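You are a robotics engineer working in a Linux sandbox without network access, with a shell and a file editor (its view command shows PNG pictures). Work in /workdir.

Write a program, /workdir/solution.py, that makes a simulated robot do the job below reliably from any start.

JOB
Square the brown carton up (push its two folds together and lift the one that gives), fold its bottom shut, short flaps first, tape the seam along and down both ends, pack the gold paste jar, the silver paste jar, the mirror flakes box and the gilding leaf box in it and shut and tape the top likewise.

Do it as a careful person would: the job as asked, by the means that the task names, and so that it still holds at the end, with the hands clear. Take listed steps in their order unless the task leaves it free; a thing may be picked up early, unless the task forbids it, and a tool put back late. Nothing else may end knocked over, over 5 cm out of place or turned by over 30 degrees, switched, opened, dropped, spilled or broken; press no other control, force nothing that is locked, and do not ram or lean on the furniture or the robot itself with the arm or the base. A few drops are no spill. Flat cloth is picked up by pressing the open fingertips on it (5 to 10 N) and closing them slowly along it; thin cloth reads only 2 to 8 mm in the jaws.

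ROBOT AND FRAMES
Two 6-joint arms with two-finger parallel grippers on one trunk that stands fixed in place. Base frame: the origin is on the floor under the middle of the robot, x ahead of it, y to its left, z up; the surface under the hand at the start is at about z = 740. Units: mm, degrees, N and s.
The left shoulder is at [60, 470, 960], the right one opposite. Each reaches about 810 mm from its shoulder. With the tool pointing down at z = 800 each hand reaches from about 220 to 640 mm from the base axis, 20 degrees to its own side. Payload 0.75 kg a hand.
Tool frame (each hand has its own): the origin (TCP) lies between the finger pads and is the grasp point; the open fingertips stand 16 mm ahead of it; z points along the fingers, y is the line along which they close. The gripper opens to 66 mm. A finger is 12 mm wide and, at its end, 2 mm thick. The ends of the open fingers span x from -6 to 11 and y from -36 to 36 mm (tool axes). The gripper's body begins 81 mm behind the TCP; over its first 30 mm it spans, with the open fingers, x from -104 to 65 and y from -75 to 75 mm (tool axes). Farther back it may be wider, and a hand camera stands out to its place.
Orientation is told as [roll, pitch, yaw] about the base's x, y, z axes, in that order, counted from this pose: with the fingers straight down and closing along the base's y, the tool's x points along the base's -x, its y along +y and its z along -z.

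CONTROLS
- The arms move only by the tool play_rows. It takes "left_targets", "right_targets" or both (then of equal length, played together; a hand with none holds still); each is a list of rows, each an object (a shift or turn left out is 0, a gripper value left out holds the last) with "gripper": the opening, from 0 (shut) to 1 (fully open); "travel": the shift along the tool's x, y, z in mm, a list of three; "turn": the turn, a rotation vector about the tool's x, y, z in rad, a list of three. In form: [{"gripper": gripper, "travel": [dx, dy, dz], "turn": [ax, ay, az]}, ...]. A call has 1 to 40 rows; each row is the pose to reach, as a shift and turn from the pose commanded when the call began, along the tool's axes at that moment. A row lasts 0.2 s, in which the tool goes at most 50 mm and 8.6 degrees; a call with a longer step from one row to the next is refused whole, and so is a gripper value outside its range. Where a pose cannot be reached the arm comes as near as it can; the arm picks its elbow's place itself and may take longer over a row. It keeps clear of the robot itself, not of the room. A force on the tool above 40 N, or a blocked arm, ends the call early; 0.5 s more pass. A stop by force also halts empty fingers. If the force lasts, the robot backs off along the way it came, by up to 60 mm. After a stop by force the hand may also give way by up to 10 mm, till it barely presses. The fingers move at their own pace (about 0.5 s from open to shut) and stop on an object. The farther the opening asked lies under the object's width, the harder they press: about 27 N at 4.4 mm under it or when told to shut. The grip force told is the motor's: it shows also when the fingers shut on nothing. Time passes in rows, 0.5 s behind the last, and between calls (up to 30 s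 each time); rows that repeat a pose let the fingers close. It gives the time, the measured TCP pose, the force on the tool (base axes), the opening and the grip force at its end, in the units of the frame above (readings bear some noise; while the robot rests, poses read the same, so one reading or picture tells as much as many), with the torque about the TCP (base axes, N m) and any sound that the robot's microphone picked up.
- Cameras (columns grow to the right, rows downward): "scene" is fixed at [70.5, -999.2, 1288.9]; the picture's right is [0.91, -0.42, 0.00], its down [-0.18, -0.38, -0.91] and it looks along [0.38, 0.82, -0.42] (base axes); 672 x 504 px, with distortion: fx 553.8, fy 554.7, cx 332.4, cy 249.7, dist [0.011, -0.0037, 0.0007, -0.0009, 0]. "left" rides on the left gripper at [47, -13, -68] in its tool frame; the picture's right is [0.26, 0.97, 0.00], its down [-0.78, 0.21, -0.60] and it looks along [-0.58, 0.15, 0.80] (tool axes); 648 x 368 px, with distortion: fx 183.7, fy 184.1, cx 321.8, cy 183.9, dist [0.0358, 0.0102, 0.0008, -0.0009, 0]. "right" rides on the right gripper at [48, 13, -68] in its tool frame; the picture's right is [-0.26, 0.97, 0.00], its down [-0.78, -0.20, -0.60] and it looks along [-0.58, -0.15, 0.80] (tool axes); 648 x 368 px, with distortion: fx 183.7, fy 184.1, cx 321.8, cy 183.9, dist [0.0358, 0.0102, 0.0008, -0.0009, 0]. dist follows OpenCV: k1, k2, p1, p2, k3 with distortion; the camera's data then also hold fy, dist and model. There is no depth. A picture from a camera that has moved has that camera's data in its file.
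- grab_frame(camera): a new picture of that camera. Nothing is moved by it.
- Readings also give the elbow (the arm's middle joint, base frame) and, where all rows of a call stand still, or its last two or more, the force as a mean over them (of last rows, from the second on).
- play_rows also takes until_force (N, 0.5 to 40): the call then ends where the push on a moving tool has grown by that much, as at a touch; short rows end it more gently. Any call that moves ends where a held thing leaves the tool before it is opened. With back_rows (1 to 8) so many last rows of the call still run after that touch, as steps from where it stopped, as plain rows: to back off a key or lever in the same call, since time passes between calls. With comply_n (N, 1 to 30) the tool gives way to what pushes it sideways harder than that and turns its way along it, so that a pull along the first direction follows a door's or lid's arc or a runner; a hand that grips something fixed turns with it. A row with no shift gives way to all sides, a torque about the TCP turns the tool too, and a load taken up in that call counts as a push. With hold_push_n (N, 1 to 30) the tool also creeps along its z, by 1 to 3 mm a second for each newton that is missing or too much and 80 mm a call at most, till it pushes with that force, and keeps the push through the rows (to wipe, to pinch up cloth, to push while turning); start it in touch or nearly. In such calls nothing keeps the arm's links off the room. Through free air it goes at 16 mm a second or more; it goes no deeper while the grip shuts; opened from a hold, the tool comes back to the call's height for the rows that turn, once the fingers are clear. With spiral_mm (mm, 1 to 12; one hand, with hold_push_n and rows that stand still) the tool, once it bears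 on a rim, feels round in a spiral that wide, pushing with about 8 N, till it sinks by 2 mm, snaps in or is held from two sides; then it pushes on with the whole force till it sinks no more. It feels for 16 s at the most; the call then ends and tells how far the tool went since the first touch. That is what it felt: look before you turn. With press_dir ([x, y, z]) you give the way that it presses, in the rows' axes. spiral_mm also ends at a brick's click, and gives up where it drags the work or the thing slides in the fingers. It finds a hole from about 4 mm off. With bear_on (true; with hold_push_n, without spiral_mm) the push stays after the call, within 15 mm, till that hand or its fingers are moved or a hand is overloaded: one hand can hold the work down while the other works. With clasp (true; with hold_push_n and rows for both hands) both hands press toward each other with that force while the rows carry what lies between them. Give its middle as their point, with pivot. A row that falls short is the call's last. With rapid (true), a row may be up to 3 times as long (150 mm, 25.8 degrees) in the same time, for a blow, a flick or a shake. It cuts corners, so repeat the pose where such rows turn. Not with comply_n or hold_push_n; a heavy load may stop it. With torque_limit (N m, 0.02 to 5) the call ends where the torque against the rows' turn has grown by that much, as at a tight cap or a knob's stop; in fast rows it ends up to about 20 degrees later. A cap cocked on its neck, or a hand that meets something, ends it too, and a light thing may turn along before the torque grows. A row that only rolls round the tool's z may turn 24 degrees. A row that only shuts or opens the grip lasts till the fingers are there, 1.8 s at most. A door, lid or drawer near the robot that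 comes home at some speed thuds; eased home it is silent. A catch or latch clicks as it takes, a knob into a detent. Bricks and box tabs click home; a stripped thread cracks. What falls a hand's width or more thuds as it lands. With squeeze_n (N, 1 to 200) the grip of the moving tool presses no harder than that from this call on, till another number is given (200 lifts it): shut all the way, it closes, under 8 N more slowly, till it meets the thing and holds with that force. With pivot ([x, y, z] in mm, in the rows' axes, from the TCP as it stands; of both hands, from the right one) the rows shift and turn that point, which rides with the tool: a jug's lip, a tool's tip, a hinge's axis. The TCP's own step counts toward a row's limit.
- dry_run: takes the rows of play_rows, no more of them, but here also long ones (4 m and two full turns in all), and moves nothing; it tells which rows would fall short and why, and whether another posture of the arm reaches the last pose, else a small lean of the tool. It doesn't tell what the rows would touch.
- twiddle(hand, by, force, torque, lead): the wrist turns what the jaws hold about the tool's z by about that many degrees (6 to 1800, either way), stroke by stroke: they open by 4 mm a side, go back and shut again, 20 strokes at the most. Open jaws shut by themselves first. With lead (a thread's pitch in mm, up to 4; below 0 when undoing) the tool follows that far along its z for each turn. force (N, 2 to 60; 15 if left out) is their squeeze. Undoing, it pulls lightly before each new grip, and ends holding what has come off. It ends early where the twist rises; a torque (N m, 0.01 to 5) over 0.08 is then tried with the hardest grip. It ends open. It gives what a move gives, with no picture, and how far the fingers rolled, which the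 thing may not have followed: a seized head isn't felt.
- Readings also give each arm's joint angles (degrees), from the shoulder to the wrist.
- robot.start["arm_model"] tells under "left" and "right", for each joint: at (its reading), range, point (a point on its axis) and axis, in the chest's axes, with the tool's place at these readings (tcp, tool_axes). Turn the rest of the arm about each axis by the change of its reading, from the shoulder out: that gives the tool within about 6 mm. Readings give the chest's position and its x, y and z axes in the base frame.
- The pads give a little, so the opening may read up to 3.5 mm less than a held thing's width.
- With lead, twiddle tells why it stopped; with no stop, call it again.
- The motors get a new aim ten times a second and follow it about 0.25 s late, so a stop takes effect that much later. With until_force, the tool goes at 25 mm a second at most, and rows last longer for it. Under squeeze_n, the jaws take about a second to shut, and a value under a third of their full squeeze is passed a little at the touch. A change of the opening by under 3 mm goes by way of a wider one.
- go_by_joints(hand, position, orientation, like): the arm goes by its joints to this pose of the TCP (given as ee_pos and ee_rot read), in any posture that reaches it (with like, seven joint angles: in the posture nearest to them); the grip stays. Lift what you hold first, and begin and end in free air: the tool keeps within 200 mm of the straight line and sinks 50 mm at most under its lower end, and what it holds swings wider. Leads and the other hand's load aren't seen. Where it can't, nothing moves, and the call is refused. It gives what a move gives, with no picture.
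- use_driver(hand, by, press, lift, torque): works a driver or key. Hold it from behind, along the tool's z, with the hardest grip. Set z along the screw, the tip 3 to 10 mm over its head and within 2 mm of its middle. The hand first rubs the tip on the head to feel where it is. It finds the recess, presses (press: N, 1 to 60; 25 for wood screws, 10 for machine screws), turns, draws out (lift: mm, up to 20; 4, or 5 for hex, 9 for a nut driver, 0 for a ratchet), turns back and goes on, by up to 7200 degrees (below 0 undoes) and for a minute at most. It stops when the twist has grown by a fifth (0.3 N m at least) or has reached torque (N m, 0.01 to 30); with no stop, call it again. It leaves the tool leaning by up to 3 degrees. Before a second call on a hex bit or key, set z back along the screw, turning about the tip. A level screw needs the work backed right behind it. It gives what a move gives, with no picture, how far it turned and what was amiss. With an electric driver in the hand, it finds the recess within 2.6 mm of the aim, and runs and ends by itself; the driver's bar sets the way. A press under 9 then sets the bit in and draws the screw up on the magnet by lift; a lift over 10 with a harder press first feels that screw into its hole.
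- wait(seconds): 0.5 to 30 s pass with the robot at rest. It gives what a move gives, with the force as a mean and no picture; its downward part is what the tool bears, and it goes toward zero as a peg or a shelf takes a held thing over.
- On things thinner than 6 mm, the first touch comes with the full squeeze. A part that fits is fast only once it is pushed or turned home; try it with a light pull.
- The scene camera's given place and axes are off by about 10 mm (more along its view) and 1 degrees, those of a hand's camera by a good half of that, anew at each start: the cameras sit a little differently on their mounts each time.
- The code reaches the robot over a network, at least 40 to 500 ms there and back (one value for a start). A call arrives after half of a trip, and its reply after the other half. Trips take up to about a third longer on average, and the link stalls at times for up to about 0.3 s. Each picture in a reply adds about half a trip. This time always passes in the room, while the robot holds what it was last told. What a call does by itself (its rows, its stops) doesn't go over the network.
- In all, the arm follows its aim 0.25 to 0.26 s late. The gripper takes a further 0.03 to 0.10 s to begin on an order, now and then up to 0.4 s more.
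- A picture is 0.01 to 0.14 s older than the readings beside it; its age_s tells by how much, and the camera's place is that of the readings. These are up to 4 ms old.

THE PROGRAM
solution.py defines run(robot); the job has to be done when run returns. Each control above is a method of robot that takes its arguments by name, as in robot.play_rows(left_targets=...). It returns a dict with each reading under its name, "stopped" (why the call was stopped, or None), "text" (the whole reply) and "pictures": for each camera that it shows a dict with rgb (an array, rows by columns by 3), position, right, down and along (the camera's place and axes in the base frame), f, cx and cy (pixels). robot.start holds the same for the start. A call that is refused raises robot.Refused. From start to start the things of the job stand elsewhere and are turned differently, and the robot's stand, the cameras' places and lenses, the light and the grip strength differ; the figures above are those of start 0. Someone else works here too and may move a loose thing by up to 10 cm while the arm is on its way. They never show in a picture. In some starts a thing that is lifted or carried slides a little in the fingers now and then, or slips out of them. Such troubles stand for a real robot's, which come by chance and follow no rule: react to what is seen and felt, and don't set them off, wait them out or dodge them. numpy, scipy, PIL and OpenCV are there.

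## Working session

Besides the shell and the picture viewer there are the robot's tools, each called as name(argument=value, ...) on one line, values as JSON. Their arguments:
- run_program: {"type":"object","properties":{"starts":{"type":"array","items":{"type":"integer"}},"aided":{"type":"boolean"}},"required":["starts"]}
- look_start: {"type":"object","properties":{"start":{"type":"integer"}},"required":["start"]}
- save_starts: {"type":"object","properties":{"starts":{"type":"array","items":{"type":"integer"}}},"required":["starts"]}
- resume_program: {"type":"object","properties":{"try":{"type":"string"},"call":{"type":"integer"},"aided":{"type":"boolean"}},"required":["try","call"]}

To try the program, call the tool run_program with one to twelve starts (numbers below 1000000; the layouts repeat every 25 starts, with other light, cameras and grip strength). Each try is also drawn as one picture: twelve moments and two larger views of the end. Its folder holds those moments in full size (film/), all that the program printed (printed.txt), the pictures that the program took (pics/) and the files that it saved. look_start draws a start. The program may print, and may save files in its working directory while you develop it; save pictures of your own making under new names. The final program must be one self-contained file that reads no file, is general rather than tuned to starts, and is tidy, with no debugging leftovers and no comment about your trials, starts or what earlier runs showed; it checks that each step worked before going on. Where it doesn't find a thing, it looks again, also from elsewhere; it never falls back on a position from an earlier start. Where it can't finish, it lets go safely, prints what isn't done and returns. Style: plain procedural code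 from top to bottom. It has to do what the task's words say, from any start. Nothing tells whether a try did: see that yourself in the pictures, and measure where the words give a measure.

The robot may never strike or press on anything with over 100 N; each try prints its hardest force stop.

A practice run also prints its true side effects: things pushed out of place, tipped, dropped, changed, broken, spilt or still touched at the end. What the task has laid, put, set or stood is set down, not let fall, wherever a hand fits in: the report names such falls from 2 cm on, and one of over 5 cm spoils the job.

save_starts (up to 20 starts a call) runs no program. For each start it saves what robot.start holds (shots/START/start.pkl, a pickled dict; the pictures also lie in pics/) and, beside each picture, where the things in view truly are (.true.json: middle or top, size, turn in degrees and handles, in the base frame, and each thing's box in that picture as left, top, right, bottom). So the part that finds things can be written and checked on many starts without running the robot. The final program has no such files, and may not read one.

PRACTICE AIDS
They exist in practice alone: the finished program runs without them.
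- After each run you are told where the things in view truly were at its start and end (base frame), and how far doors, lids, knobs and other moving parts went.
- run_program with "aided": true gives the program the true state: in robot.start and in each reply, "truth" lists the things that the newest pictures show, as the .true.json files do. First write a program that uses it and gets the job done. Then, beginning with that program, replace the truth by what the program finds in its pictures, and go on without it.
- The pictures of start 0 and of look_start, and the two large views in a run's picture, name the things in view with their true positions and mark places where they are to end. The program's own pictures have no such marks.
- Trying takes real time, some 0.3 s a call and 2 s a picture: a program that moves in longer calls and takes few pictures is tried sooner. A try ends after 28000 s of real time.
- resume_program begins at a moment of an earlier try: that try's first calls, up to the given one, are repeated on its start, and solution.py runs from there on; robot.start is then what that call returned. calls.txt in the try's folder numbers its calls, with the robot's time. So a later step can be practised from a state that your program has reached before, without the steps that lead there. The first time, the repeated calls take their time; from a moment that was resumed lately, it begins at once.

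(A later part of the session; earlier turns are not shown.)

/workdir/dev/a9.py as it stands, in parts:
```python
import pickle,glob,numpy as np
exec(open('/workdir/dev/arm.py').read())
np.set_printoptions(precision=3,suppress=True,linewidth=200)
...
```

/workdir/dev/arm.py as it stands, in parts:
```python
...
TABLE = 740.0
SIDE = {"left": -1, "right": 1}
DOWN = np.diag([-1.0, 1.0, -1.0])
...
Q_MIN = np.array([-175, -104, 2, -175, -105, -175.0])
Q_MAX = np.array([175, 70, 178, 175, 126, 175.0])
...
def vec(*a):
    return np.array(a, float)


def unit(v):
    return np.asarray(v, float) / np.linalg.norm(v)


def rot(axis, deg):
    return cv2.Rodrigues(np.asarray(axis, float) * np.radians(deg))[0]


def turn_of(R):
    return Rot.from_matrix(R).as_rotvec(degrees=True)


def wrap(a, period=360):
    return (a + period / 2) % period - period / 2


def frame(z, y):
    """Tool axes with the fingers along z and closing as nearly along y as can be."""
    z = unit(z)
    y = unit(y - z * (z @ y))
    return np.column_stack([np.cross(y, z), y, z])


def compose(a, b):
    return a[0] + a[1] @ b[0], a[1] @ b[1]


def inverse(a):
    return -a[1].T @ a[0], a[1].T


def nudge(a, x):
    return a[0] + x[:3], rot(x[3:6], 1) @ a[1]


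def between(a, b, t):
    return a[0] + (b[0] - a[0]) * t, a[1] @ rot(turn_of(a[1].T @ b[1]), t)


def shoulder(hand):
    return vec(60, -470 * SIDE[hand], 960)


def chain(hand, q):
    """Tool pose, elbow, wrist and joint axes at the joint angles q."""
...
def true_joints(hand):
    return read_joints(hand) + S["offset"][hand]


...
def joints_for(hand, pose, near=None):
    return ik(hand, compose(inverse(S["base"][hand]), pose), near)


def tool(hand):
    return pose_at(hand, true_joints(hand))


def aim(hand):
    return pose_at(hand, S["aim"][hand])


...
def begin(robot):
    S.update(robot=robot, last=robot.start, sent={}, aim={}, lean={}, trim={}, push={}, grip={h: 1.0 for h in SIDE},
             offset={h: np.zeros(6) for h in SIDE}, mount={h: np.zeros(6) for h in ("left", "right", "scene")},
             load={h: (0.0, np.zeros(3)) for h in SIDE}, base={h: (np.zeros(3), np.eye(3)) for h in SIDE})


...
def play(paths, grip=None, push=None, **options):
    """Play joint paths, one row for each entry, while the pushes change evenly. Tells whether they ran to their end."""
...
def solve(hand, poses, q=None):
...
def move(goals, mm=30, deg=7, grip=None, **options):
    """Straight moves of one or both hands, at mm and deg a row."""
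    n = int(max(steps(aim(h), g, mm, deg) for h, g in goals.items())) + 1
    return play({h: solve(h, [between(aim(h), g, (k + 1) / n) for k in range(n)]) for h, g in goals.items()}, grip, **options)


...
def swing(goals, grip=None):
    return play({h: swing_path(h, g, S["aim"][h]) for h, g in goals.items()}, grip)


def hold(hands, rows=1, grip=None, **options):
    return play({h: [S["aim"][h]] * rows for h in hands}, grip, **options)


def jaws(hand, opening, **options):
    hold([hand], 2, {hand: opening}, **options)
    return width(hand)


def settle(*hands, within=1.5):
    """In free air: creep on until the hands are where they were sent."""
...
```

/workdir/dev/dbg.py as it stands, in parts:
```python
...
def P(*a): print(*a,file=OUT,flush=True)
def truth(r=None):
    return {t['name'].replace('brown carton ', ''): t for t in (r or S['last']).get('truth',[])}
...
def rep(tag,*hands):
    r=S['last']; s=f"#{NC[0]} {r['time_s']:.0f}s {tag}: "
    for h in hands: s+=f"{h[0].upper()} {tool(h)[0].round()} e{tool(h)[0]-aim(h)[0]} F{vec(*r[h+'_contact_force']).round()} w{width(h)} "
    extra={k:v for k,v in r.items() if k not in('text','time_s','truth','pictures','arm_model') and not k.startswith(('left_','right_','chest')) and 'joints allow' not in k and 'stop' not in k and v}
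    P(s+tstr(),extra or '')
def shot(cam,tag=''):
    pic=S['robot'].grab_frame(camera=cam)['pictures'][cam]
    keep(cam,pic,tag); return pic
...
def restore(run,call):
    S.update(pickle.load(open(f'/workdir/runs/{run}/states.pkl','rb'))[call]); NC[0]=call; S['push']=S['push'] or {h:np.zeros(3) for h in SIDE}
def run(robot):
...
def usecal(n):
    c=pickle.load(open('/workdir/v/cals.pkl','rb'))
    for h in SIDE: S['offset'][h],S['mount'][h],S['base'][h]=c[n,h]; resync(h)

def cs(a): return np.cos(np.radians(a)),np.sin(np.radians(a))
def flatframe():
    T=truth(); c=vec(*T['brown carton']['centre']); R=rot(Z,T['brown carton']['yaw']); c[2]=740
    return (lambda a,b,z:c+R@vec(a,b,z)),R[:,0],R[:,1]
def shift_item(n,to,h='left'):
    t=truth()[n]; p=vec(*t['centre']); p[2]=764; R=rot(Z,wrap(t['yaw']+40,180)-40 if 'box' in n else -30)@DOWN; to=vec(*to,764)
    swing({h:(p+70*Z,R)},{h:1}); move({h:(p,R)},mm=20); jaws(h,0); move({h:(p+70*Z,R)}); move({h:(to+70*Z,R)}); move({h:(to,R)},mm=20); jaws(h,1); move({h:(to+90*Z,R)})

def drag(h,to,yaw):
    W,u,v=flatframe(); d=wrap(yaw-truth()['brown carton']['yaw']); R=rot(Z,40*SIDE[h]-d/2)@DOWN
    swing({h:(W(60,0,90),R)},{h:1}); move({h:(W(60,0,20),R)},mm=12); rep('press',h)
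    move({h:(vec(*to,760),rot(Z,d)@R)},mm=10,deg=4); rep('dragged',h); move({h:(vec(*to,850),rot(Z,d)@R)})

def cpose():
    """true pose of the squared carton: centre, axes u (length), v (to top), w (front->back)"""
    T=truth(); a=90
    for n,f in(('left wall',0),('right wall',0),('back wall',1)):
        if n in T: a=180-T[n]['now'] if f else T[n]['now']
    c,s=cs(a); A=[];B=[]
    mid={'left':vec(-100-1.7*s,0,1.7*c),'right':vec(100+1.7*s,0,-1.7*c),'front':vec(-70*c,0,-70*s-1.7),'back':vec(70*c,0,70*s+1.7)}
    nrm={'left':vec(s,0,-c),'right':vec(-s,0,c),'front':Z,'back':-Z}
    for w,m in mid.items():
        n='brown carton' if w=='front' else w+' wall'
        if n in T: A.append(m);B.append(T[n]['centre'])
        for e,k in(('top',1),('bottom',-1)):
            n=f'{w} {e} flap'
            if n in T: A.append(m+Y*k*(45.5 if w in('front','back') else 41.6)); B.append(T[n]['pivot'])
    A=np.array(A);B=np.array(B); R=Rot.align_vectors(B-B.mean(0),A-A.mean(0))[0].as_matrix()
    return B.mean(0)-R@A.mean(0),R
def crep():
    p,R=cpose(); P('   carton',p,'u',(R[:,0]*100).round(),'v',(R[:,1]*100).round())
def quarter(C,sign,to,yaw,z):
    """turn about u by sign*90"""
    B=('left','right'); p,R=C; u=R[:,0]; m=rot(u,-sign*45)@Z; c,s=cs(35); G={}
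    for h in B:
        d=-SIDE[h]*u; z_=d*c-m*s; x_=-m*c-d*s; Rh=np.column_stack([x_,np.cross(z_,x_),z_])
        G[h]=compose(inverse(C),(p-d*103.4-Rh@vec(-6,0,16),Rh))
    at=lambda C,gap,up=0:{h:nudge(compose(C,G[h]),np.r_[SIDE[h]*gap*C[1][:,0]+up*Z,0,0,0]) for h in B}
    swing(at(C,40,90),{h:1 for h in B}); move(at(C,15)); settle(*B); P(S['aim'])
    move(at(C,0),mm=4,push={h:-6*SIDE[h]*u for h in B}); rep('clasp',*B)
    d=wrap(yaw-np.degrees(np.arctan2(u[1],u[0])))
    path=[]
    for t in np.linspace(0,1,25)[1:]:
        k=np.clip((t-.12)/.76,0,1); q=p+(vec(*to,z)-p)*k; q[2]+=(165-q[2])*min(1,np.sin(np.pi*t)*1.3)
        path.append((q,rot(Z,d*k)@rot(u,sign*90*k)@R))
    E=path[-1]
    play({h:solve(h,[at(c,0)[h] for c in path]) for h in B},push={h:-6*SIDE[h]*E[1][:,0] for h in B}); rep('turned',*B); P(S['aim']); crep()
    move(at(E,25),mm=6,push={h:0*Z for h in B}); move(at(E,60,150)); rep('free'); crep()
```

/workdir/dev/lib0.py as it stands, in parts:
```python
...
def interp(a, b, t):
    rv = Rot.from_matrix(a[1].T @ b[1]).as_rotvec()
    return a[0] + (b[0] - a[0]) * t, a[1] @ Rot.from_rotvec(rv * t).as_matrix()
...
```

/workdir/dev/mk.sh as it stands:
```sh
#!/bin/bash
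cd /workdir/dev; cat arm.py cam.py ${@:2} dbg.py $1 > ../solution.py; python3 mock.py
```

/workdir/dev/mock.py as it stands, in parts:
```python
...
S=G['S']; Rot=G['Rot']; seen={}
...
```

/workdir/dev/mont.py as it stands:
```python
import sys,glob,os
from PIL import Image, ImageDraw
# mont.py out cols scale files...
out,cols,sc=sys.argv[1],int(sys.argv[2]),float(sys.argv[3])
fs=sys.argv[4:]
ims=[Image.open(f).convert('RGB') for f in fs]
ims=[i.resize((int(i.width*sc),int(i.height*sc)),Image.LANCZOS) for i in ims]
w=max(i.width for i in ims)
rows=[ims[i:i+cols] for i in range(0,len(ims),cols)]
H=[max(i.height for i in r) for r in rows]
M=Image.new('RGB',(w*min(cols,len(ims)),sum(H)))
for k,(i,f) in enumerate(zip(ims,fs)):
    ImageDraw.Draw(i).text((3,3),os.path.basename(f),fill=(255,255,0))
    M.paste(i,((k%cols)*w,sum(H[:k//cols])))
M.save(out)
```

View /workdir/v/a.png

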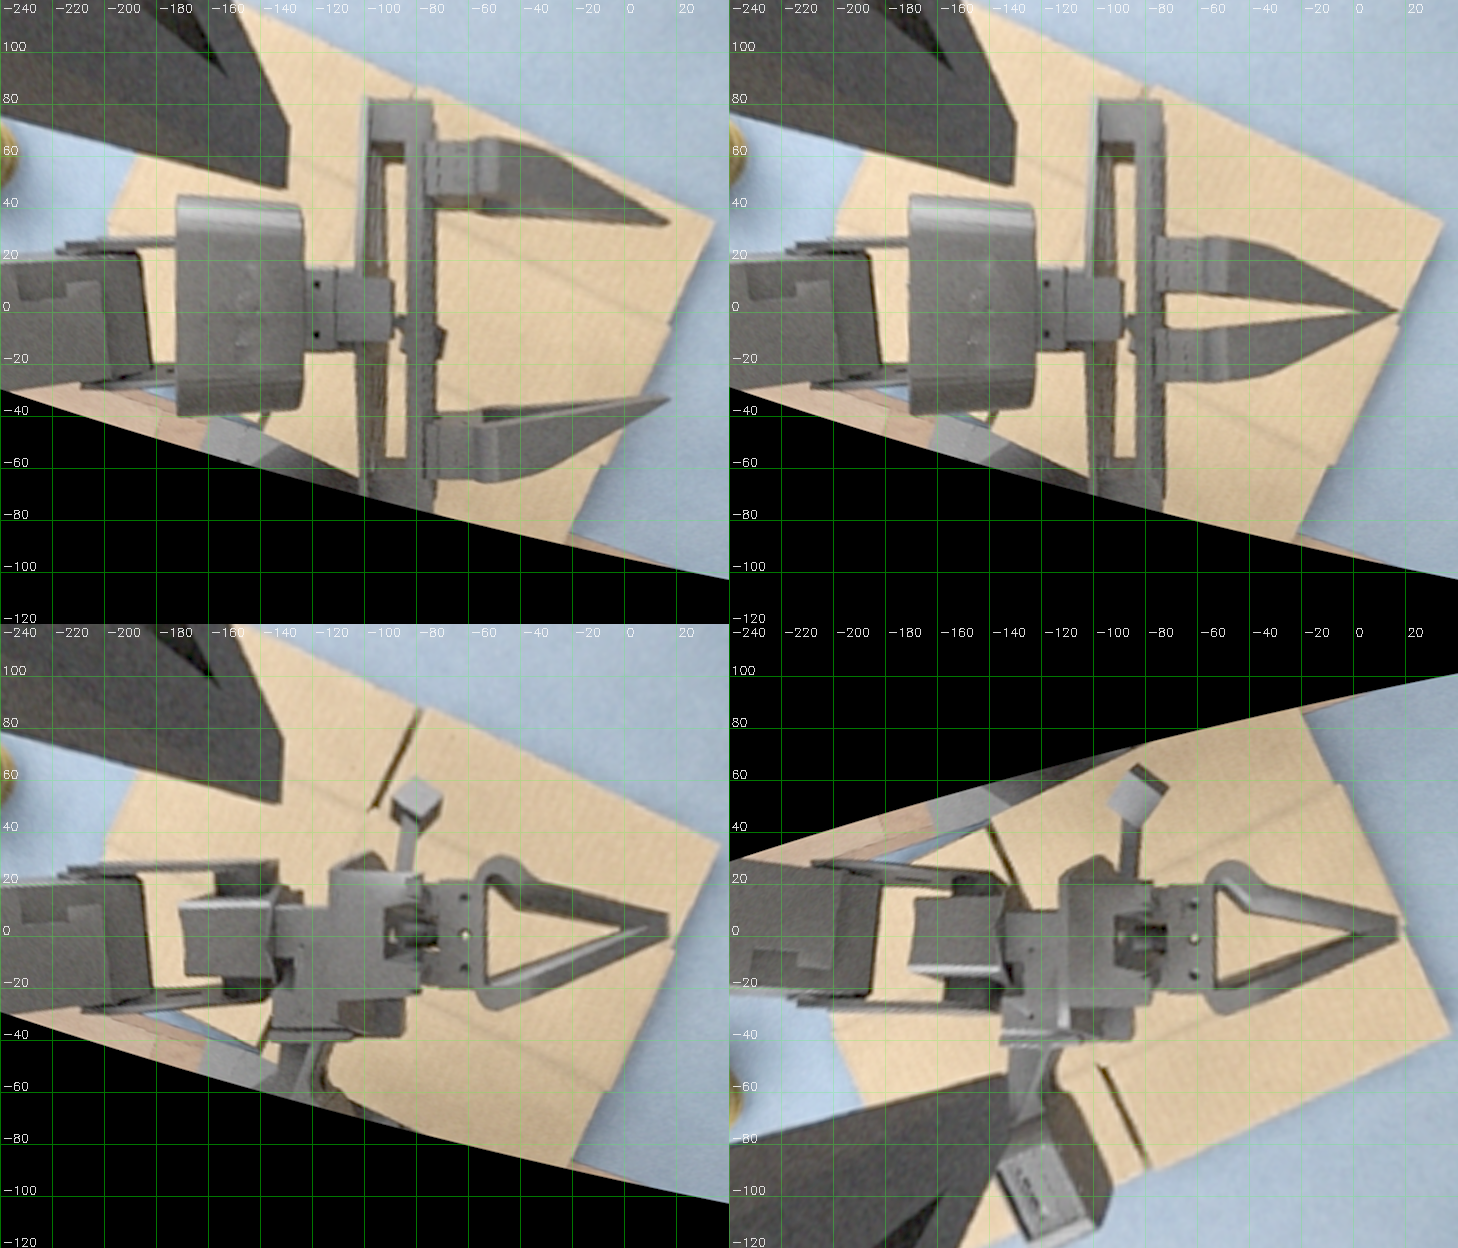

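```bash
cd /workdir
cat > dev/room.py <<'E'


def hand_balls(hand, opening):
    """Balls (x, y, z, radius in the tool's frame) that cover the hand; the first twelve are the fingers."""
    fingers = [(x, s * (opening / 2 + y), z, r) for x, y, z, r in ((3.5, 2, 11, 5), (2, 5, -5, 10), (-10, 12, -25, 11), (10, 12, -25, 11),
                                                                  (-16, 16, -48, 14), (16, 16, -48, 14)) for s in (-1, 1)]
    bar = [(x, y, -85, 16) for x in (-10, 10) for y in (-63, -38, -13, 13, 38, 63)]
    return np.array(fingers + bar + [(54, 13 * SIDE[hand], -82, 13), (33, 13 * SIDE[hand], -84, 9), (-92, 0, -113, 30),
                                     (-52, 0, -125, 20), (-8, 0, -120, 34), (0, 0, -155, 38), (0, 0, -200, 36)])


def arm_balls(hand, q, opening):
    pose, elbow, wrist, _ = chain(hand, q)
    balls = np.vstack([hand_balls(hand, opening), S["held"][hand]])
    t = np.arange(1, 7)[:, None] / 6
    points = np.vstack([pose[0] + balls[:, :3] @ pose[1].T, wrist + t * (elbow - wrist), elbow + t[:4] * (shoulder(hand) - elbow)])
    return S["base"][hand][0] + points @ S["base"][hand][1].T, np.r_[balls[:, 3], [36] * 10]


def box_distance(points, box):
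    p, R, half = box
    d = np.abs((points - p) @ R) - half
    return np.linalg.norm(np.maximum(d, 0), axis=-1) + np.minimum(d.max(-1), 0)


def clearance(hand, path, boxes, opening=66, first=0):
    """The least gap between the arm on this path and the boxes, leaving out the first balls."""
    balls = [arm_balls(hand, q, opening) for q in path]
    points = np.array([p[first:] for p, _ in balls])
    return min([(box_distance(points, box) - balls[0][1][first:]).min() for box in boxes] + [999])


def arm_gap(paths, opening=66):
    gaps = []
    for k in range(max(map(len, paths.values()))):
        (a, ra), (b, rb) = [arm_balls(h, paths[h][min(k, len(paths[h]) - 1)], opening) for h in SIDE]
        gaps.append((np.linalg.norm(a[:, None] - b, axis=2) - ra[:, None] - rb).min())
    return min(gaps)


def ease(path):
    """Degrees that a joint path keeps from the joints' ends, the stretched elbow and the straight wrist."""
    q = np.array(path)
    return min((q - Q_MIN).min(), (Q_MAX - q).min(), (q[:, 2].min() - 20) / 2, np.abs(q[:, 4]).min() - 6)


def trace(hand, poses, q=None):
    """The joint path through these poses, or None where the arm can't follow them."""
    path = []
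    for pose in poses:
        q = joints_for(hand, pose, q)
        if q is None or (path and np.abs(q - path[-1]).max() > 60):
            return None
        path.append(q)
    return path


TABLE_TOP = (vec(500, 0, TABLE - 100), np.eye(3), vec(1000, 2000, 100))
STAND = (vec(-110, 0, 735), np.eye(3), vec(300, 2000, 100))
WALLS = {"left": (-X, 100, 70, 41.6), "right": (X, 100, 70, 41.6), "front": (-Z, 70, 100, 45.5), "back": (Z, 70, 100, 45.5)}
BOARD, FLAP = 3.4, 72


def panels(C, bends):
    """The squared carton's walls and flaps as boxes; bends gives a flap's angle by (wall, end), the top end being 1."""
    boxes = {}
    for wall, (out, far, half, high) in WALLS.items():
        along = np.cross(Y, out)
        boxes[wall] = compose(C, (out * (far + BOARD / 2), np.column_stack([along, Y, out]))) + (vec(half, high, BOARD / 2),)
        for end in 1, -1:
            R = rot(along, -end * bends.get((wall, end), 0)) @ np.column_stack([along, Y, out])
            middle = out * far + end * high * Y + R @ vec(0, end * FLAP / 2, BOARD / 2)
            boxes[wall, end] = compose(C, (middle, R)) + (vec(half - 3, FLAP / 2, BOARD / 2),)
    return boxes
E
python3 - <<'E'
s=open('/workdir/dev/arm.py').read()
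s=s.replace("load={h: (0.0, np.zeros(3)) for h in SIDE},","load={h: (0.0, np.zeros(3)) for h in SIDE}, held={h: np.zeros((0, 4)) for h in SIDE},\n            ")
open('/workdir/dev/arm.py','w').write(s)
s=open('/workdir/dev/dbg.py').read()
s=s[:s.index('def quarter')]+'''def turn_path(C,axis,sign,E):
    p,R=C; u=R[:,axis]; rest=turn_of(E[1]@(rot(u,sign*90)@R).T); path=[]
    for t in np.linspace(0,1,25):
        k=np.clip((t-.1)/.8,0,1); q=p+(E[0]-p)*k; q[2]+=(740+175-q[2])*min(1,np.sin(np.pi*t)*1.3)
        path.append((q,rot(rest,k)@rot(u,sign*90*k)@R))
    return path
def clasps(h,path,axis,sign,boxes):
    p,R=path[0]; u=R[:,axis]; d=u*np.sign(u[1])*SIDE[h]; out=[]
    for az in(25,35,45,55,65):
      for flip,beta in((1,30),(1,40),(-1,35),(-1,50)):
        m=rot(u,-sign*az)@Z; c,s=cs(beta); z_=d*c-m*s; x_=flip*(-m*c-d*s); Rh=np.column_stack([x_,np.cross(z_,x_),z_])
        g=compose(inverse(path[0]),(p-d*(103.4 if axis==0 else 73.4)+12*m-Rh@vec(3.5-5.5*flip,0,16),Rh))
        qs=trace(h,[compose(c,g) for c in path[::2]])
        if qs: out.append((min(ease(qs),clearance(h,qs,boxes)/2),az,flip,beta,g))
    return max(out,key=lambda o:o[0]) if out else (-99,0,0,0,None)
def quarter(C,axis,sign,to,dyaw,z):
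    B=('left','right'); p,R=C
    E=(vec(*to,z),rot(Z,dyaw)@rot(R[:,axis],sign*90)@R); path=turn_path(C,axis,sign,E)
    G={h:clasps(h,path,axis,sign,[TABLE_TOP,STAND]) for h in B}; P([G[h][:4] for h in B])
    inw=lambda C,h:C[1][:,axis]*np.sign(R[1,axis])*SIDE[h]
    at=lambda C,gap,up=0:{h:nudge(compose(C,G[h][4]),np.r_[-gap*inw(C,h)+up*Z,0,0,0]) for h in B}
    swing(at(C,30,90),{h:1 for h in B}); move(at(C,15)); settle(*B)
    move(at(C,0),mm=4,push={h:6*inw(C,h) for h in B}); rep('clasp',*B)
    play({h:solve(h,[at(c,0)[h] for c in path]) for h in B},push={h:6*inw(E,h) for h in B}); rep('turned',*B); crep()
    move(at(E,20),mm=6,push={h:0*Z for h in B}); move(at(E,30,100)); rep('free'); crep()
'''
s=s.replace("S['push']=S['push'] or {h:np.zeros(3) for h in SIDE}","")
open('/workdir/dev/dbg.py','w').write(s)
E
sed -i 's/arm.py cam.py/arm.py cam.py room.py/' dev/mk.sh
cat > dev/p1.py <<'E'
def experiment():
    for h in SIDE: S['aim'][h]=true_joints(h)
    print('quarter lying->bottom up, in place; score L/R')
    for yaw in(-45,-60,-75,-90,-105,-120):
        s=f'{yaw}: '
        for x in(360,420):
            for y in(-60,-160):
                C=(vec(x,y,813),rot(Z,yaw)); E=(vec(x,y,857),rot(Z,yaw)@rot(X,-90)); path=turn_path(C,0,-1,E)
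                s+=f'({x},{y}) '+'/'.join('%.0f'%clasps(h,path,0,-1,[TABLE_TOP,STAND])[0] for h in SIDE)+'  '
        print(s)
    print('squaring (front wall centre)')
    for yaw in(-45,-60,-75,-90,-105,-120):
        s=f'{yaw}: '
        for x in(360,420):
            for y in(0,-80,-160,-240):
                R=rot(Z,yaw); u=R[:,0]; W=lambda a,z:vec(x,y,740+z)+a*u
                c,s_=cs(55); RL=frame(u*c-Z*s_,-Z); RR=frame(-u*c-Z*s_,Z); sc=[]
                for h,Rh,pts in(('left',RL,[W(-100,0),W(-170,90)]),('right',RR,[W(100+140*cs(a)[0],140*cs(a)[1]) for a in range(0,136,15)])):
                    qs=[trace(h,[(p-16*Rh[:,2],Rh@rot(Z,f)) for p in pts]) for f in(0,180)]
                    sc.append(max(ease(q) if q else -99 for q in qs))
                s+=f'({x},{y}) %.0f/%.0f '%tuple(sc)
        print(s)
E
dev/mk.sh p1.py
```

```text
quarter lying->bottom up, in place; score L/R
-45: (360,-60) -25/4  (360,-160) -9/14  (420,-60) -2/-99  (420,-160) -99/-99  
-60: (360,-60) -11/17  (360,-160) -2/19  (420,-60) -99/9  (420,-160) 7/16  
-75: (360,-60) -3/23  (360,-160) 1/24  (420,-60) 12/18  (420,-160) -1/22  
-90: (360,-60) 22/23  (360,-160) 12/26  (420,-60) 22/23  (420,-160) 10/26  
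-105: (360,-60) 18/12  (360,-160) 11/13  (420,-60) 11/23  (420,-160) -99/23  
-120: (360,-60) 9/-99  (360,-160) -99/-4  (420,-60) -99/-99  (420,-160) -99/12  
squaring (front wall centre)
-45: (360,0) 7/-4 (360,-80) 9/5 (360,-160) 17/9 (360,-240) 6/9 (420,0) 2/-99 (420,-80) 6/-99 (420,-160) 17/-99 (420,-240) 0/-99 
-60: (360,0) -99/19 (360,-80) -99/22 (360,-160) 6/23 (360,-240) 11/22 (420,0) 2/8 (420,-80) -0/12 (420,-160) 10/13 (420,-240) 5/11 
-75: (360,0) 10/32 (360,-80) 6/33 (360,-160) 10/33 (360,-240) 11/31 (420,0) 14/24 (420,-80) 12/26 (420,-160) 17/26 (420,-240) 3/24 
-90: (360,0) 22/28 (360,-80) 21/29 (360,-160) 19/31 (360,-240) 6/36 (420,0) 27/30 (420,-80) 22/35 (420,-160) 12/36 (420,-240) -99/34 
-105: (360,0) 28/17 (360,-80) 22/17 (360,-160) 11/19 (360,-240) -99/25 (420,0) 22/20 (420,-80) 14/23 (420,-160) 0/25 (420,-240) -99/30 
-120: (360,0) 21/-99 (360,-80) 12/6 (360,-160) -6/7 (360,-240) -99/13 (420,0) 12/4 (420,-80) -1/12 (420,-160) -99/13 (420,-240) -99/18 
mock ok
```

```bash
cd /workdir; cat >> dev/dbg.py <<'E'
def rim():
    """frame of the upper rim: origin at long hinge level, x along the seam (towards -y or +x), z up"""
    p,R=cpose(); a=unit(R[:,0]*[1,1,0]); a*=np.sign(a@[1,-1,0])
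    return p+45.5*R[:,1]*np.sign(R[2,1]),np.column_stack([a,np.cross(Z,a),Z])
def tip(p,R,off=(3.5,0,16)): return (p-R@vec(*off),R)
E
cat > dev/e11.py <<'E'
def experiment():
    restore('015_start7',49)
    B=('left','right'); crep()
    quarter(cpose(),0,-1,(400,-90),-24,740+117); shot('scene')
    if truth()['brown carton' if 'brown carton' in truth() else 'back wall']['centre'][2] in(742,885): return
    o,F=rim(); a=F[:,0]
    def at(h,ang,r=50,gap=0):
        out=a*SIDE[h]; c,s=cs(ang); t=np.interp(ang,[0,90,135],[45,25,18])
        R=frame(-out*cs(t)[1]-Z*cs(t)[0],-a)
        return tip(o+100*out-3.9*Z+r*(Z*c-out*s)+(4+gap)*(out*c+Z*s),R)
    swing({h:at(h,0,60,30) for h in B},{h:0 for h in B}); move({h:at(h,0,50,8) for h in B}); settle(*B)
    def go(a0,a1): play({h:solve(h,[at(h,x) for x in np.linspace(a0,a1,int(abs(a1-a0)/7)+2)]) for h in B}); rep(f'f{a1}',*B)
    for top in(45,90,110,130):
        go(0,top); go(top,0)
    shot('scene')
E
dev/mk.sh e11.py; head -3 /tmp/mock/out.txt | cut -c1-200
```

```text
  call 53 left joint jump 103 [ 51.  11. 115. -55.  -1.  22.]
mock ok
   carton [439.3 -26.  813.5] u [ 41. -91.  -0.] v [91. 41. -0.]
[(np.float64(0.19128080829907113), 45, 1, 40), (np.float64(26.097671993567985), 45, -1, 50)]
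#52 87s clasp: L [378.  74. 828.] e[0. 0. 0.] F[ 4. -2. -2.] w66 R [ 477. -141.  826.] e[0. 0. 0.] F[ 0.  0. -5.] w66 ton[438, -22, 742] y-66 t0 wall 86.4 B:r-0,f0,b0 T:l0,r-0,f0,b0  
```

```bash
cd /workdir; sed -i 's/for az in(25,35,45,55,65):/for az in(15,25,35,45,55,65,75):/; s/((1,30),(1,40),(-1,35),(-1,50))/((1,20),(1,30),(1,40),(-1,20),(-1,35),(-1,50))/; s/for c in path\[::2\]/for c in path/' dev/dbg.py; sed -i 's/.max() > 60)/.max() > 25)/' dev/room.py; dev/mk.sh e11.py; head -2 /tmp/mock/out.txt | cut -c1-200
```

```text
  call 53 left joint jump 25 [ 45.  15. 118. 120.  18.  36.]
mock ok
   carton [439.3 -26.  813.5] u [ 41. -91.  -0.] v [91. 41. -0.]
[(np.float64(9.277394581689393), 15, -1, 35), (np.float64(26.097671993567985), 45, -1, 50)]
```

resume_program(try="015_start7", call=49, aided=true)

```text
start 7: the program ran to its end; ended at 93 s after 7 calls; force stops 0; side effects: none; picture: runs/019_start7/film.png
truly, at the start (base frame, mm): brown carton middle [355.0, -29.0, 742.0], turned -97.0 degrees; gold paste jar middle [338.0, 167.0, 758.0], turned 19.0 degrees; brown carton inside top [315.0, -24.0, 813.0], turned -97.0 degrees; silver paste jar middle [446.0, 137.0, 758.0], turned -123.0 degrees; mirror flakes box middle [610.0, 169.0, 757.0], turned 85.0 degrees; gilding leaf box middle [431.0, 245.0, 754.0], turned -179.0 degrees; brown carton left wall middle [358.0, 1.0, 748.0], turned to 2.0 degrees (shut 90.0, open 0.0); brown carton left bottom flap middle [281.0, 10.0, 748.0], turned to 0.0 degrees (shut 90.0, open 0.0); brown carton front bottom flap middle [274.0, -19.0, 742.0], turned to 0.0 degrees (shut 90.0, open 0.0); brown carton left top flap middle [435.0, -8.0, 748.0], turned to 0.0 degrees (shut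 90.0, open 0.0); brown carton front top flap middle [435.0, -38.0, 742.0], turned to 0.0 degrees (shut 90.0, open 0.0); brown carton back wall middle [338.0, -167.0, 751.0], turned to 178.0 degrees (shut 90.0, open 0.0); brown carton back bottom flap middle [257.0, -158.0, 751.0], turned to 0.0 degrees (shut 90.0, open 0.0); brown carton back top flap middle [419.0, -177.0, 751.0], turned to 0.0 degrees (shut 90.0, open 0.0)
truly, at the end (base frame, mm): brown carton middle [445.0, 74.0, 742.0], turned -100.0 degrees; gold paste jar middle [519.0, 256.0, 758.0], turned 19.0 degrees; brown carton inside top [406.0, 81.0, 813.0], turned -100.0 degrees; silver paste jar middle [589.0, 261.0, 758.0], turned -123.0 degrees; mirror flakes box middle [610.0, 169.0, 757.0], turned 85.0 degrees; gilding leaf box middle [431.0, 245.0, 754.0], turned -179.0 degrees; brown carton back wall middle [430.0, -7.0, 858.0], turned to 126.5 degrees (shut 90.0, open 0.0); brown carton back bottom flap middle [350.0, 7.0, 858.0], turned to 0.0 degrees (shut 90.0, open 0.0); brown carton back top flap middle [510.0, -22.0, 858.0], turned to 0.1 degrees (shut 90.0, open 0.0); brown carton left wall middle [455.0, 133.0, 801.0], turned to 53.5 degrees (shut 90.0, open 0.0); brown carton left bottom flap middle [379.0, 147.0, 801.0], turned to 0.0 degrees (shut 90.0, open 0.0); brown carton right wall middle [419.0, -66.0, 799.0], turned to 53.5 degrees (shut 90.0, open 0.0); brown carton left top flap middle [531.0, 120.0, 801.0], turned to 0.0 degrees (shut 90.0, open 0.0); brown carton right bottom flap middle [343.0, -53.0, 799.0], turned to -0.0 degrees (shut 90.0, open 0.0); brown carton front bottom flap middle [364.0, 89.0, 742.0], turned to 1.1 degrees (shut 90.0, open 0.0); brown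 carton front top flap middle [525.0, 60.0, 742.0], turned to 0.3 degrees (shut 90.0, open 0.0)
truly, parts that move: brown carton left wall turns from 90 (shut) to 0 (open) degrees: 2 at the start, 2 to 86.4 on the way, 53.5 at the end; brown carton left bottom flap turns from 90 (shut) to 0 (open) degrees: 0 at the start, 0 to 0 on the way, 0 at the end; brown carton front bottom flap turns from 90 (shut) to 0 (open) degrees: 0 at the start, 0 to 1.1 on the way, 1.1 at the end; brown carton left top flap turns from 90 (shut) to 0 (open) degrees: 0 at the start, 0 to 0 on the way, 0 at the end; brown carton front top flap turns from 90 (shut) to 0 (open) degrees: 0 at the start, 0 to 0.3 on the way, 0.3 at the end; brown carton back wall turns from 90 (shut) to 0 (open) degrees: 178 at the start, 93.6 to 178 on the way, 126.5 at the end; brown carton back bottom flap turns from 90 (shut) to 0 (open) degrees: 0 at the start, 0 to 0 on the way, 0 at the end; brown carton back top flap turns from 90 (shut) to 0 (open) degrees: 0 at the start, 0 to 0.1 on the way, 0.1 at the end
```

```bash
cd /workdir; cut -c1-215 runs/019_start7/out.txt;  python3 dev/mont.py v/a.png 3 0.8 runs/019_start7/s0*scene*.png
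```

```text
   carton [439.2 -26.1 813.5] u [ 41. -91.  -0.] v [91. 41. -0.]
[(np.float64(9.343859304265159), 15, -1, 35), (np.float64(26.093667390166786), 45, -1, 50)]
#52 84s clasp: L [386.  84. 829.] e[0.  0.8 1.5] F[-7. 12.  6.] w65.9 R [ 479. -142.  825.] e[ 1.5 -1.1 -1. ] F[ 1. -8.  1.] w65.9 ton[438, -17, 742] y-64 t0 wall 84.8 B:l0,r-0,f0,b0 T:l0,r-0,b0  
#53 90s turned: L [410.  27. 863.] e[-2.7 -5.1  2.5] F[-9.  4.  4.] w65.5 R [ 412. -205.  871.] e[-2.1  5.6  1.1] F[2. 0. 3.] w65.9 ton[442, 51, 742] y-100 t0 wall 31.8 B:l0,r-0,f1,b0 T:l0,r-0,b0  
   carton [432.5  -7.3 780.5] u [-16. -99.   0.] v [ 99. -16.  -0.]
#55 93s free: ton[445, 74, 742] y-100 t0 wall 53.5 B:l0,r-0,f1,b0 T:l0,r-0,b0  
   carton [437.2  33.6 800. ] u [-18. -98.   0.] v [ 98. -18.   0.]
real 16
```

```bash
cd /workdir; ls runs/019_start7/film; python3 dev/mont.py v/a.png 3 0.7 $(ls runs/019_start7/film/*.png | sed -n 6,11p)
```

```text
00_74s.png
01_74s.png
02_82s.png
03_82s.png
04_82s.png
05_90s.png
06_90s.png
07_93s.png
08_93s.png
09_93s.png
10_93s.png
11_93s.png
```

View /workdir/runs/019_start7/film.png

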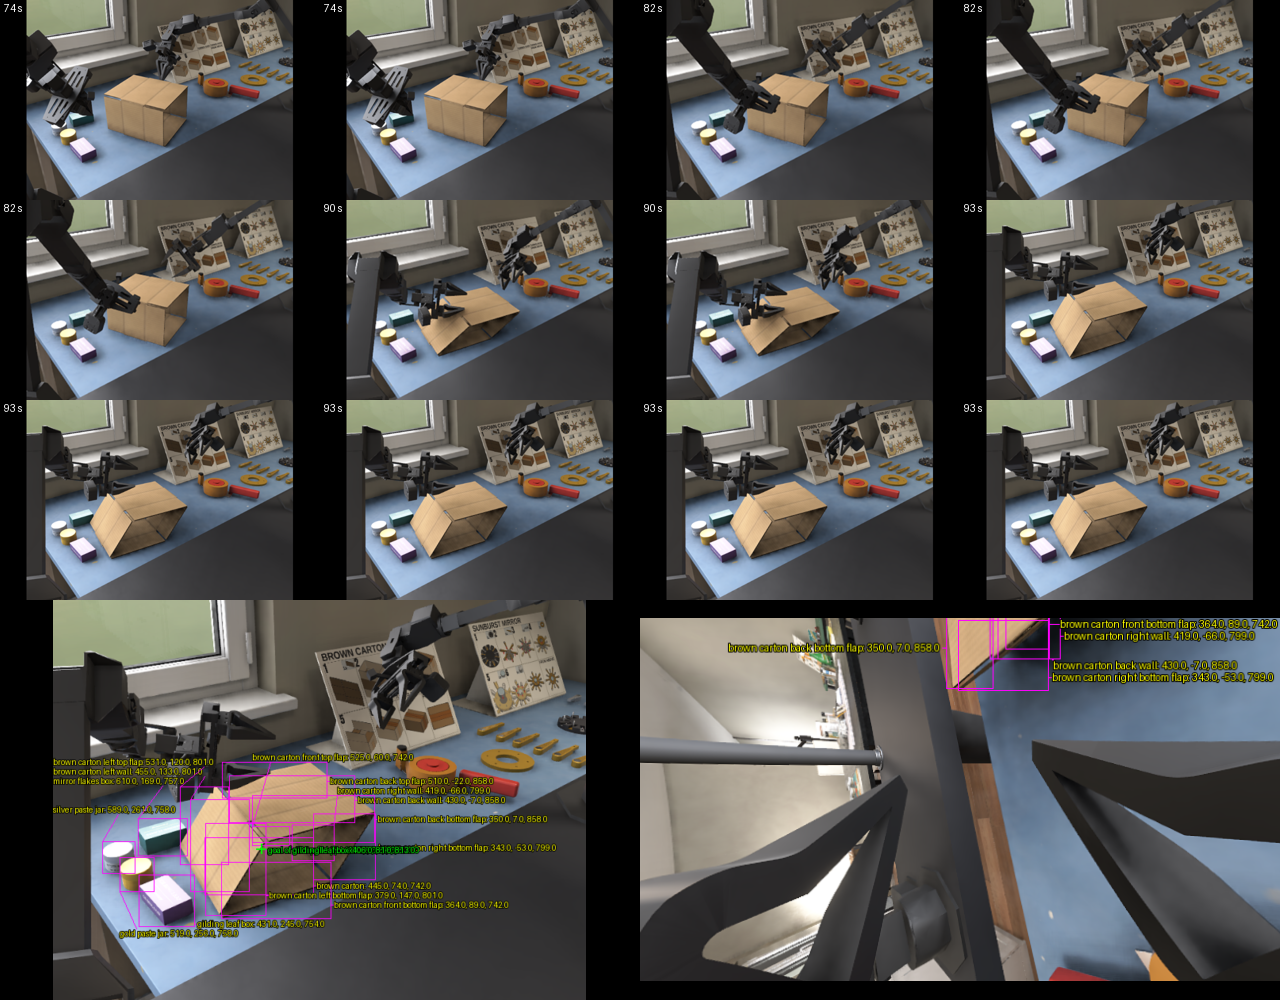

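```bash
cd /workdir; python3 - <<'E'
s=open('/workdir/dev/dbg.py').read()
s=s.replace("""    play({h:solve(h,[at(c,0)[h] for c in path]) for h in B},push={h:6*inw(E,h) for h in B}); rep('turned',*B); crep()
""","""    for k in range(1,25,3):
        play({h:solve(h,[at(between(path[i-1],path[i],t),0)[h] for i in range(k,k+3) for t in(.5,1)]) for h in B},push={h:6*inw(path[k+2],h) for h in B}); rep('turned',*B)
        c=cpose(); P('    off',(c[0]-path[k+2][0])@c[1],turn_of(path[k+2][1].T@c[1]),[turn_of(aim(h)[1].T@tool(h)[1]) for h in B])
""")
open('/workdir/dev/dbg.py','w').write(s)
E
dev/mk.sh e11.py
```

```text
mock ok
```

resume_program(try="015_start7", call=49, aided=true)

```text
start 7: the program ran to its end; ended at 104 s after 16 calls; force stops 0; side effects: none; picture: runs/020_start7/film.png
truly, at the start (base frame, mm): brown carton middle [355.0, -29.0, 742.0], turned -97.0 degrees; gold paste jar middle [338.0, 167.0, 758.0], turned 19.0 degrees; brown carton inside top [315.0, -24.0, 813.0], turned -97.0 degrees; silver paste jar middle [446.0, 137.0, 758.0], turned -123.0 degrees; mirror flakes box middle [610.0, 169.0, 757.0], turned 85.0 degrees; gilding leaf box middle [431.0, 245.0, 754.0], turned -179.0 degrees; brown carton left wall middle [358.0, 1.0, 748.0], turned to 2.0 degrees (shut 90.0, open 0.0); brown carton left bottom flap middle [281.0, 10.0, 748.0], turned to 0.0 degrees (shut 90.0, open 0.0); brown carton front bottom flap middle [274.0, -19.0, 742.0], turned to 0.0 degrees (shut 90.0, open 0.0); brown carton left top flap middle [435.0, -8.0, 748.0], turned to 0.0 degrees (shut 90.0, open 0.0); brown carton front top flap middle [435.0, -38.0, 742.0], turned to 0.0 degrees (shut 90.0, open 0.0); brown carton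 back wall middle [338.0, -167.0, 751.0], turned to 178.0 degrees (shut 90.0, open 0.0); brown carton back bottom flap middle [257.0, -158.0, 751.0], turned to 0.0 degrees (shut 90.0, open 0.0); brown carton back top flap middle [419.0, -177.0, 751.0], turned to 0.0 degrees (shut 90.0, open 0.0)
truly, at the end (base frame, mm): brown carton middle [487.0, -98.0, 856.0], turned -121.0 degrees; gold paste jar middle [519.0, 256.0, 758.0], turned 19.0 degrees; silver paste jar middle [589.0, 261.0, 758.0], turned -123.0 degrees; mirror flakes box middle [610.0, 169.0, 757.0], turned 85.0 degrees; gilding leaf box middle [431.0, 245.0, 754.0], turned -179.0 degrees; brown carton left top flap middle [468.0, 0.0, 934.0], turned to 0.0 degrees (shut 90.0, open 0.0); brown carton right top flap middle [365.0, -174.0, 934.0], turned to 1.3 degrees (shut 90.0, open 0.0); brown carton left wall middle [468.0, 0.0, 856.0], turned to 66.5 degrees (shut 90.0, open 0.0); brown carton right wall middle [365.0, -175.0, 856.0], turned to 66.5 degrees (shut 90.0, open 0.0); brown carton back top flap middle [346.0, -77.0, 938.0], turned to 0.5 degrees (shut 90.0, open 0.0); brown carton front top flap middle [487.0, -98.0, 938.0], turned to 0.1 degrees (shut 90.0, open 0.0); brown carton back wall middle [346.0, -77.0, 856.0], turned to 113.5 degrees (shut 90.0, open 0.0); brown carton left bottom flap middle [468.0, 0.0, 779.0], turned to 0.0 degrees (shut 90.0, open 0.0); brown carton right bottom flap middle [365.0, -175.0, 779.0], turned to -0.0 degrees (shut 90.0, open 0.0); brown carton back bottom flap middle [345.0, -77.0, 775.0], turned to -0.5 degrees (shut 90.0, open 0.0); brown carton front bottom flap middle [487.0, -97.0, 775.0], turned to 1.0 degrees (shut 90.0, open 0.0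)
truly, parts that move: brown carton left wall turns from 90 (shut) to 0 (open) degrees: 2 at the start, 2 to 86.4 on the way, 66.5 at the end; brown carton left bottom flap turns from 90 (shut) to 0 (open) degrees: 0 at the start, 0 to 0 on the way, 0 at the end; brown carton front bottom flap turns from 90 (shut) to 0 (open) degrees: 0 at the start, 0 to 1.4 on the way, 1 at the end; brown carton left top flap turns from 90 (shut) to 0 (open) degrees: 0 at the start, 0 to 0.5 on the way, 0 at the end; brown carton front top flap turns from 90 (shut) to 0 (open) degrees: 0 at the start, 0 to 0.1 on the way, 0.1 at the end; brown carton back wall turns from 90 (shut) to 0 (open) degrees: 178 at the start, 93.6 to 178 on the way, 113.5 at the end; brown carton back bottom flap turns from 90 (shut) to 0 (open) degrees: 0 at the start, -0.5 to 0.1 on the way, -0.5 at the end; brown carton back top flap turns from 90 (shut) to 0 (open) degrees: 0 at the start, 0 to 0.5 on the way, 0.5 at the end
EXC
```

```bash
cd /workdir; cut -c1-200 runs/020_start7/out.txt
```

```text
   carton [439.2 -26.1 813.5] u [ 41. -91.  -0.] v [91. 41. -0.]
[(np.float64(9.343859304265159), 15, -1, 35), (np.float64(26.093667390166786), 45, -1, 50)]
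#54 86s clasp: L [386.  83. 828.] e[-0.1 -0.6  1. ] F[-8. 13.  5.] w65.9 R [ 479. -143.  827.] e[ 2.3 -1.6  0.3] F[10. -3. -5.] w65.9 ton[440, -20, 742] y-64 t0 wall 85.9 B:l0,r-0,f0,b0 T:l0,r-0,b0  
#55 88s turned: L [386.  82. 876.] e[-1.  -0.9 -1.9] F[-4.  6. -5.] w65.9 R [ 476. -144.  878.] e[ 1.  -1.2 -0. ] F[ 2. -7. -5.] w65.9 ton[435, -27, 794] y-66 t4 wall 85.6 B:l0,r-0,f0,b0 T:l0,r-0,b0  
    off [-0.7  1.4  1. ] [-0.1 -2.8  0.6] [array([-0.2, -0.1, -0.3]), array([-0.3, -0.3,  0.7])]
#56 90s turned: L [389.  73. 923.] e[-2.  -3.7  1.6] F[-1.  1. -4.] w65.9 R [ 461. -149.  923.] e[-3.6  4.9 -0.3] F[-0. -2. -4.] w65.9 ton[491, -2, 841] y-86 t51 wall 67.9 B:l0,r-0,f1,b0 T:l0,r-0,b0  
    off [-13.1  -9.2 -20.3] [ 66.1 -11.5 -13.6] [array([-0.5,  0.2, -0. ]), array([ 0.3,  0.3, -0. ])]
#57 91s turned: L [393.  66. 929.] e[-2.7 -4.2  0.5] F[-6.  4.  1.] w65.9 R [ 450. -158.  933.] e[-4.9  7.4  1. ] F[-7. -3. -1.] w65.9 ton[488, -51, 856] y-121 t90 wall 68.0 B:l0,r-0,f1,b0 T:l0,r1,b0 
    off [ -4.1 -58.7  11.8] [112.9 -28.2 -49.4] [array([-0.6, -0. ,  0.2]), array([ 0.5,  0.7, -0.5])]
#58 93s turned: L [397.  59. 928.] e[-3.6 -3.8  0.7] F[-6.  4.  0.] w65.9 R [ 440. -169.  934.] e[-5.2  7.   0.8] F[-9. -4. -1.] w65.9 ton[488, -61, 856] y-121 t90 wall 67.9 B:l0,r-0,f1,b0 T:l0,r1,b0 
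    off [ -6.3 -58.7   6.9] [127.2 -21.2 -50.6] [array([-0.4,  0. ,  0.3]), array([ 0.3,  0.4, -0.8])]
#59 95s turned: L [401.  50. 926.] e[-3.7 -3.9  0.7] F[-7.  5.  1.] w65.5 R [ 432. -179.  934.] e[-4.2  7.2  1.5] F[-9. -4.  0.] w65.9 ton[487, -72, 856] y-121 t90 wall 67.9 B:l0,r-0,f1,b0 T:l0,r1,b0 
    off [ -7.6 -58.7   2. ] [141.6 -14.2 -50.7] [array([-0.4, -0.2,  0.1]), array([ 0.6,  0.2, -0.5])]
#60 97s turned: L [404.  40. 919.] e[-4.5 -4.4  1.3] F[-9.  5.  2.] w65.5 R [ 423. -191.  927.] e[-3.1  6.3  1.7] F[-9. -3. -0.] w65.9 ton[484, -83, 856] y-120 t90 wall 68.0 B:l0,r-0,f1,b0 T:l0,r1,b0 
    off [ -7.9 -53.3  -2.6] [156.2  -7.5 -49.1] [array([-0.4, -0.3,  0.2]), array([ 0.6,  0.2, -0.8])]
#61 98s turned: L [409.  30. 891.] e[-3.6 -4.1  0.9] F[-8.  5.  3.] w65.9 R [ 414. -202.  901.] e[-1.5  5.8  2.8] F[-0.  0.  2.] w65.9 ton[486, -94, 856] y-120 t90 wall 67.2 B:l0,r-0,f1,b0 T:l0,r1,b0 
    off [-10.5 -28.9 -10. ] [170.7  -1.4 -48. ] [array([-0.4, -0.5,  0.3]), array([ 0.4,  0. , -0.9])]
#62 100s turned: L [408.  27. 866.] e[-4.3 -5.2  4.9] F[-9.  7.  6.] w65.9 R [ 412. -205.  871.] e[-1.8  5.2  1.1] F[ 2. -1.  2.] w65.9 ton[487, -97, 856] y-121 t90 wall 66.5 B:l0,r-0,f1,b-0 T:l0,r1,b
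    off [-10.7  -0.7 -12.5] [-173.3    0.2   48.6] [array([-0.6, -0.4,  0.3]), array([ 0.4, -0.2, -0. ])]
#64 104s free: ton[487, -98, 856] y-121 t90 wall 66.5 B:l0,r-0,f1,b-0 T:l0,r1,b0  
   carton [416.5 -87.5 856.3] u [-52. -86.   0.] v [  0.   0. 100.]
Traceback (most recent call last):
  File "solution.py", line 441, in run
    try: experiment()
         ~~~~~~~~~~^^
  File "solution.py", line 522, in experiment
    swing({h:at(h,0,60,30) for h in B},{h:0 for h in B}); move({h:at(h,0,50,8) for h in B}); settle(*B)
    ~~~~~^^^^^^^^^^^^^^^^^^^^^^^^^^^^^^^^^^^^^^^^^^^^^^^
  File "solution.py", line 253, in swing
    return play({h: swing_path(h, g, S["aim"][h]) for h, g in goals.items()}, grip)
                    ~~~~~~~~~~^^^^^^^^^^^^^^^^^^^
  File "solution.py", line 240, in swing_path
    raise Trouble(f"the {hand} hand can't reach {np.round(goal[0])}")
<run_path>.Trouble: the left hand can't reach [494.  35. 969.]

real 25
```

```bash
cd /workdir; python3 - <<'E'
s=open('/workdir/dev/dbg.py').read()
a=s.index('def drag'); b=s.index('def cpose')
s=s[:a]+'''def drag(h,to,yaw):
    W,u,v=flatframe(); d=wrap(yaw-truth()['brown carton']['yaw']); R=rot(Z,40*SIDE[h]-d/2)@DOWN; to=vec(*to,740)+98*rot(Z,yaw)[:,0]
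    swing({h:tip(W(98,0,70),R)},{h:1}); move({h:tip(W(98,0,18),R)},mm=15); move({h:tip(W(98,0,12),R)},mm=3,push={h:-9*Z}); rep('press',h)
    move({h:tip(to+12*Z,R)},mm=10,deg=4); rep('dragged',h)
    move({h:tip(to+12*Z,rot(Z,d)@R)},mm=10,deg=4); rep('dragged',h); move({h:tip(to+100*Z,rot(Z,d)@R)},push={h:0*Z})
def square():
    W,u,v=flatframe(); B=('left','right')
    c,s=cs(55); RL=frame(u*c-Z*s,-Z); RR=frame(-u*c-Z*s,Z)
    w=8.3/c-4
    tipL=lambda a,z:tip(W(a,0,z),RL,(3.5,-2,16)); tipR=lambda a,z:tip(W(a,0,z),RR,(3.5,w/2+2,16))
    swing({'left':tipL(-112,70),'right':tipR(254,70)},{'left':0,'right':w/66})
    move({'left':tipL(-108,8),'right':tipR(248,14)},mm=12); settle(*B)
    move({'left':tipL(-107,2),'right':tipR(247,8)},mm=2,push={h:-3*Z for h in B})
    move({'left':tipL(-100,2),'right':tipR(240,8)},mm=2,push={'left':-3*Z+10*u,'right':-2*Z-10*u}); rep('touch',*B)
    for f,z in ((18,9),(24,22)):
        move({'left':tipL(-100,2),'right':tipR(240,z)},mm=1.5,push={'left':-3*Z+f*u,'right':-f*u}); rep(f'push{f}',*B)
    arc=lambda a,r=0:tipR(100+(140+r)*cs(a)[0],3.4+(140+r)*cs(a)[1])
    def go(a0,a1,push): 
        play({'right':solve('right',[arc(a) for a in np.linspace(a0,a1,int(abs(a1-a0)/3)+2)[1:]]),'left':[S['aim']['left']]},push=push); rep(f'a{a1}',*B)
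    a0=5
    for a,f in((20,18),(70,12)):
        d=unit(W(-100,0,3)-W(100+140*cs(a)[0],0,3+140*cs(a)[1]))
        go(a0,a,{'right':f*d,'left':-3*Z-f*(d@u)*u}); a0=a
    go(70,80,{'right':-4*u-10*Z,'left':0*Z})
    move({'left':tipL(-150,70)}); move({'left':tipL(-220,170)})
    go(80,110,{'right':-9*Z}); go(110,136,{'right':-8*Z+u}); hold(['right'],10); go(136,100,{'right':-6*Z}); go(100,70,{'right':0*Z})
    move({'right':arc(65,50)}); rep('REST')

'''+s[b:]
open('/workdir/dev/dbg.py','w').write(s)
E
cat > dev/e13.py <<'E'
def experiment():
    usecal(7); shift_item('gold paste jar',(520,255)); shift_item('silver paste jar',(590,260))
    drag('right',(430,-50),-70)
    drag('right',(430,-40),-90)
    square(); crep()
    h='right'; p,R=cpose(); u,v,w=R.T; c,s=cs(12); Rh=frame(v*c-w*s,w)
    Rh=max((Rh,Rh@rot(Z,180)),key=lambda r:ease([joints_for(h,(p-100*v+72*w,r))]))
    G=(p-102*v+73*w,Rh)
    swing({h:(G[0]-45*v+100*Z,Rh)},{h:.7}); move({h:(G[0]-45*v,Rh)}); move({h:G},mm=10); jaws(h,0); rep('grip',h); P(S['aim'])
    g=compose(inverse((p,R)),G); E=(vec(410,-90,740+117),rot(Z,-90)@rot(X,-90)); path=turn_path((p,R),0,-1,E)
    for k in range(1,25,6):
        play({h:solve(h,[compose(path[i],(g[0],rot(X,12*i/24)@g[1])) for i in range(k,k+6)])}); rep('turn',h); c=cpose(); P('    off',(c[0]-path[k+5][0])@c[1],turn_of(path[k+5][1].T@c[1]))
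    jaws(h,.7); q,Rh=aim(h); move({h:(q+80*Z,Rh)}); rep('free'); crep(); shot('scene')
E
dev/mk.sh e13.py
```

```text
EXC
Traceback (most recent call last):
  File "/workdir/solution.py", line 441, in run
    try: experiment()
         ~~~~~~~~~~^^
  File "/workdir/solution.py", line 536, in experiment
    usecal(7); shift_item('gold paste jar',(520,255)); shift_item('silver paste jar',(590,260))
               ~~~~~~~~~~^^^^^^^^^^^^^^^^^^^^^^^^^^^^
  File "/workdir/solution.py", line 454, in shift_item
    t=truth()[n]; p=vec(*t['centre']); p[2]=764; R=rot(Z,wrap(t['yaw']+40,180)-40 if 'box' in n else -30)@DOWN; to=vec(*to,764)
      ~~~~~~~^^^
KeyError: 'gold paste jar'

real 0
```

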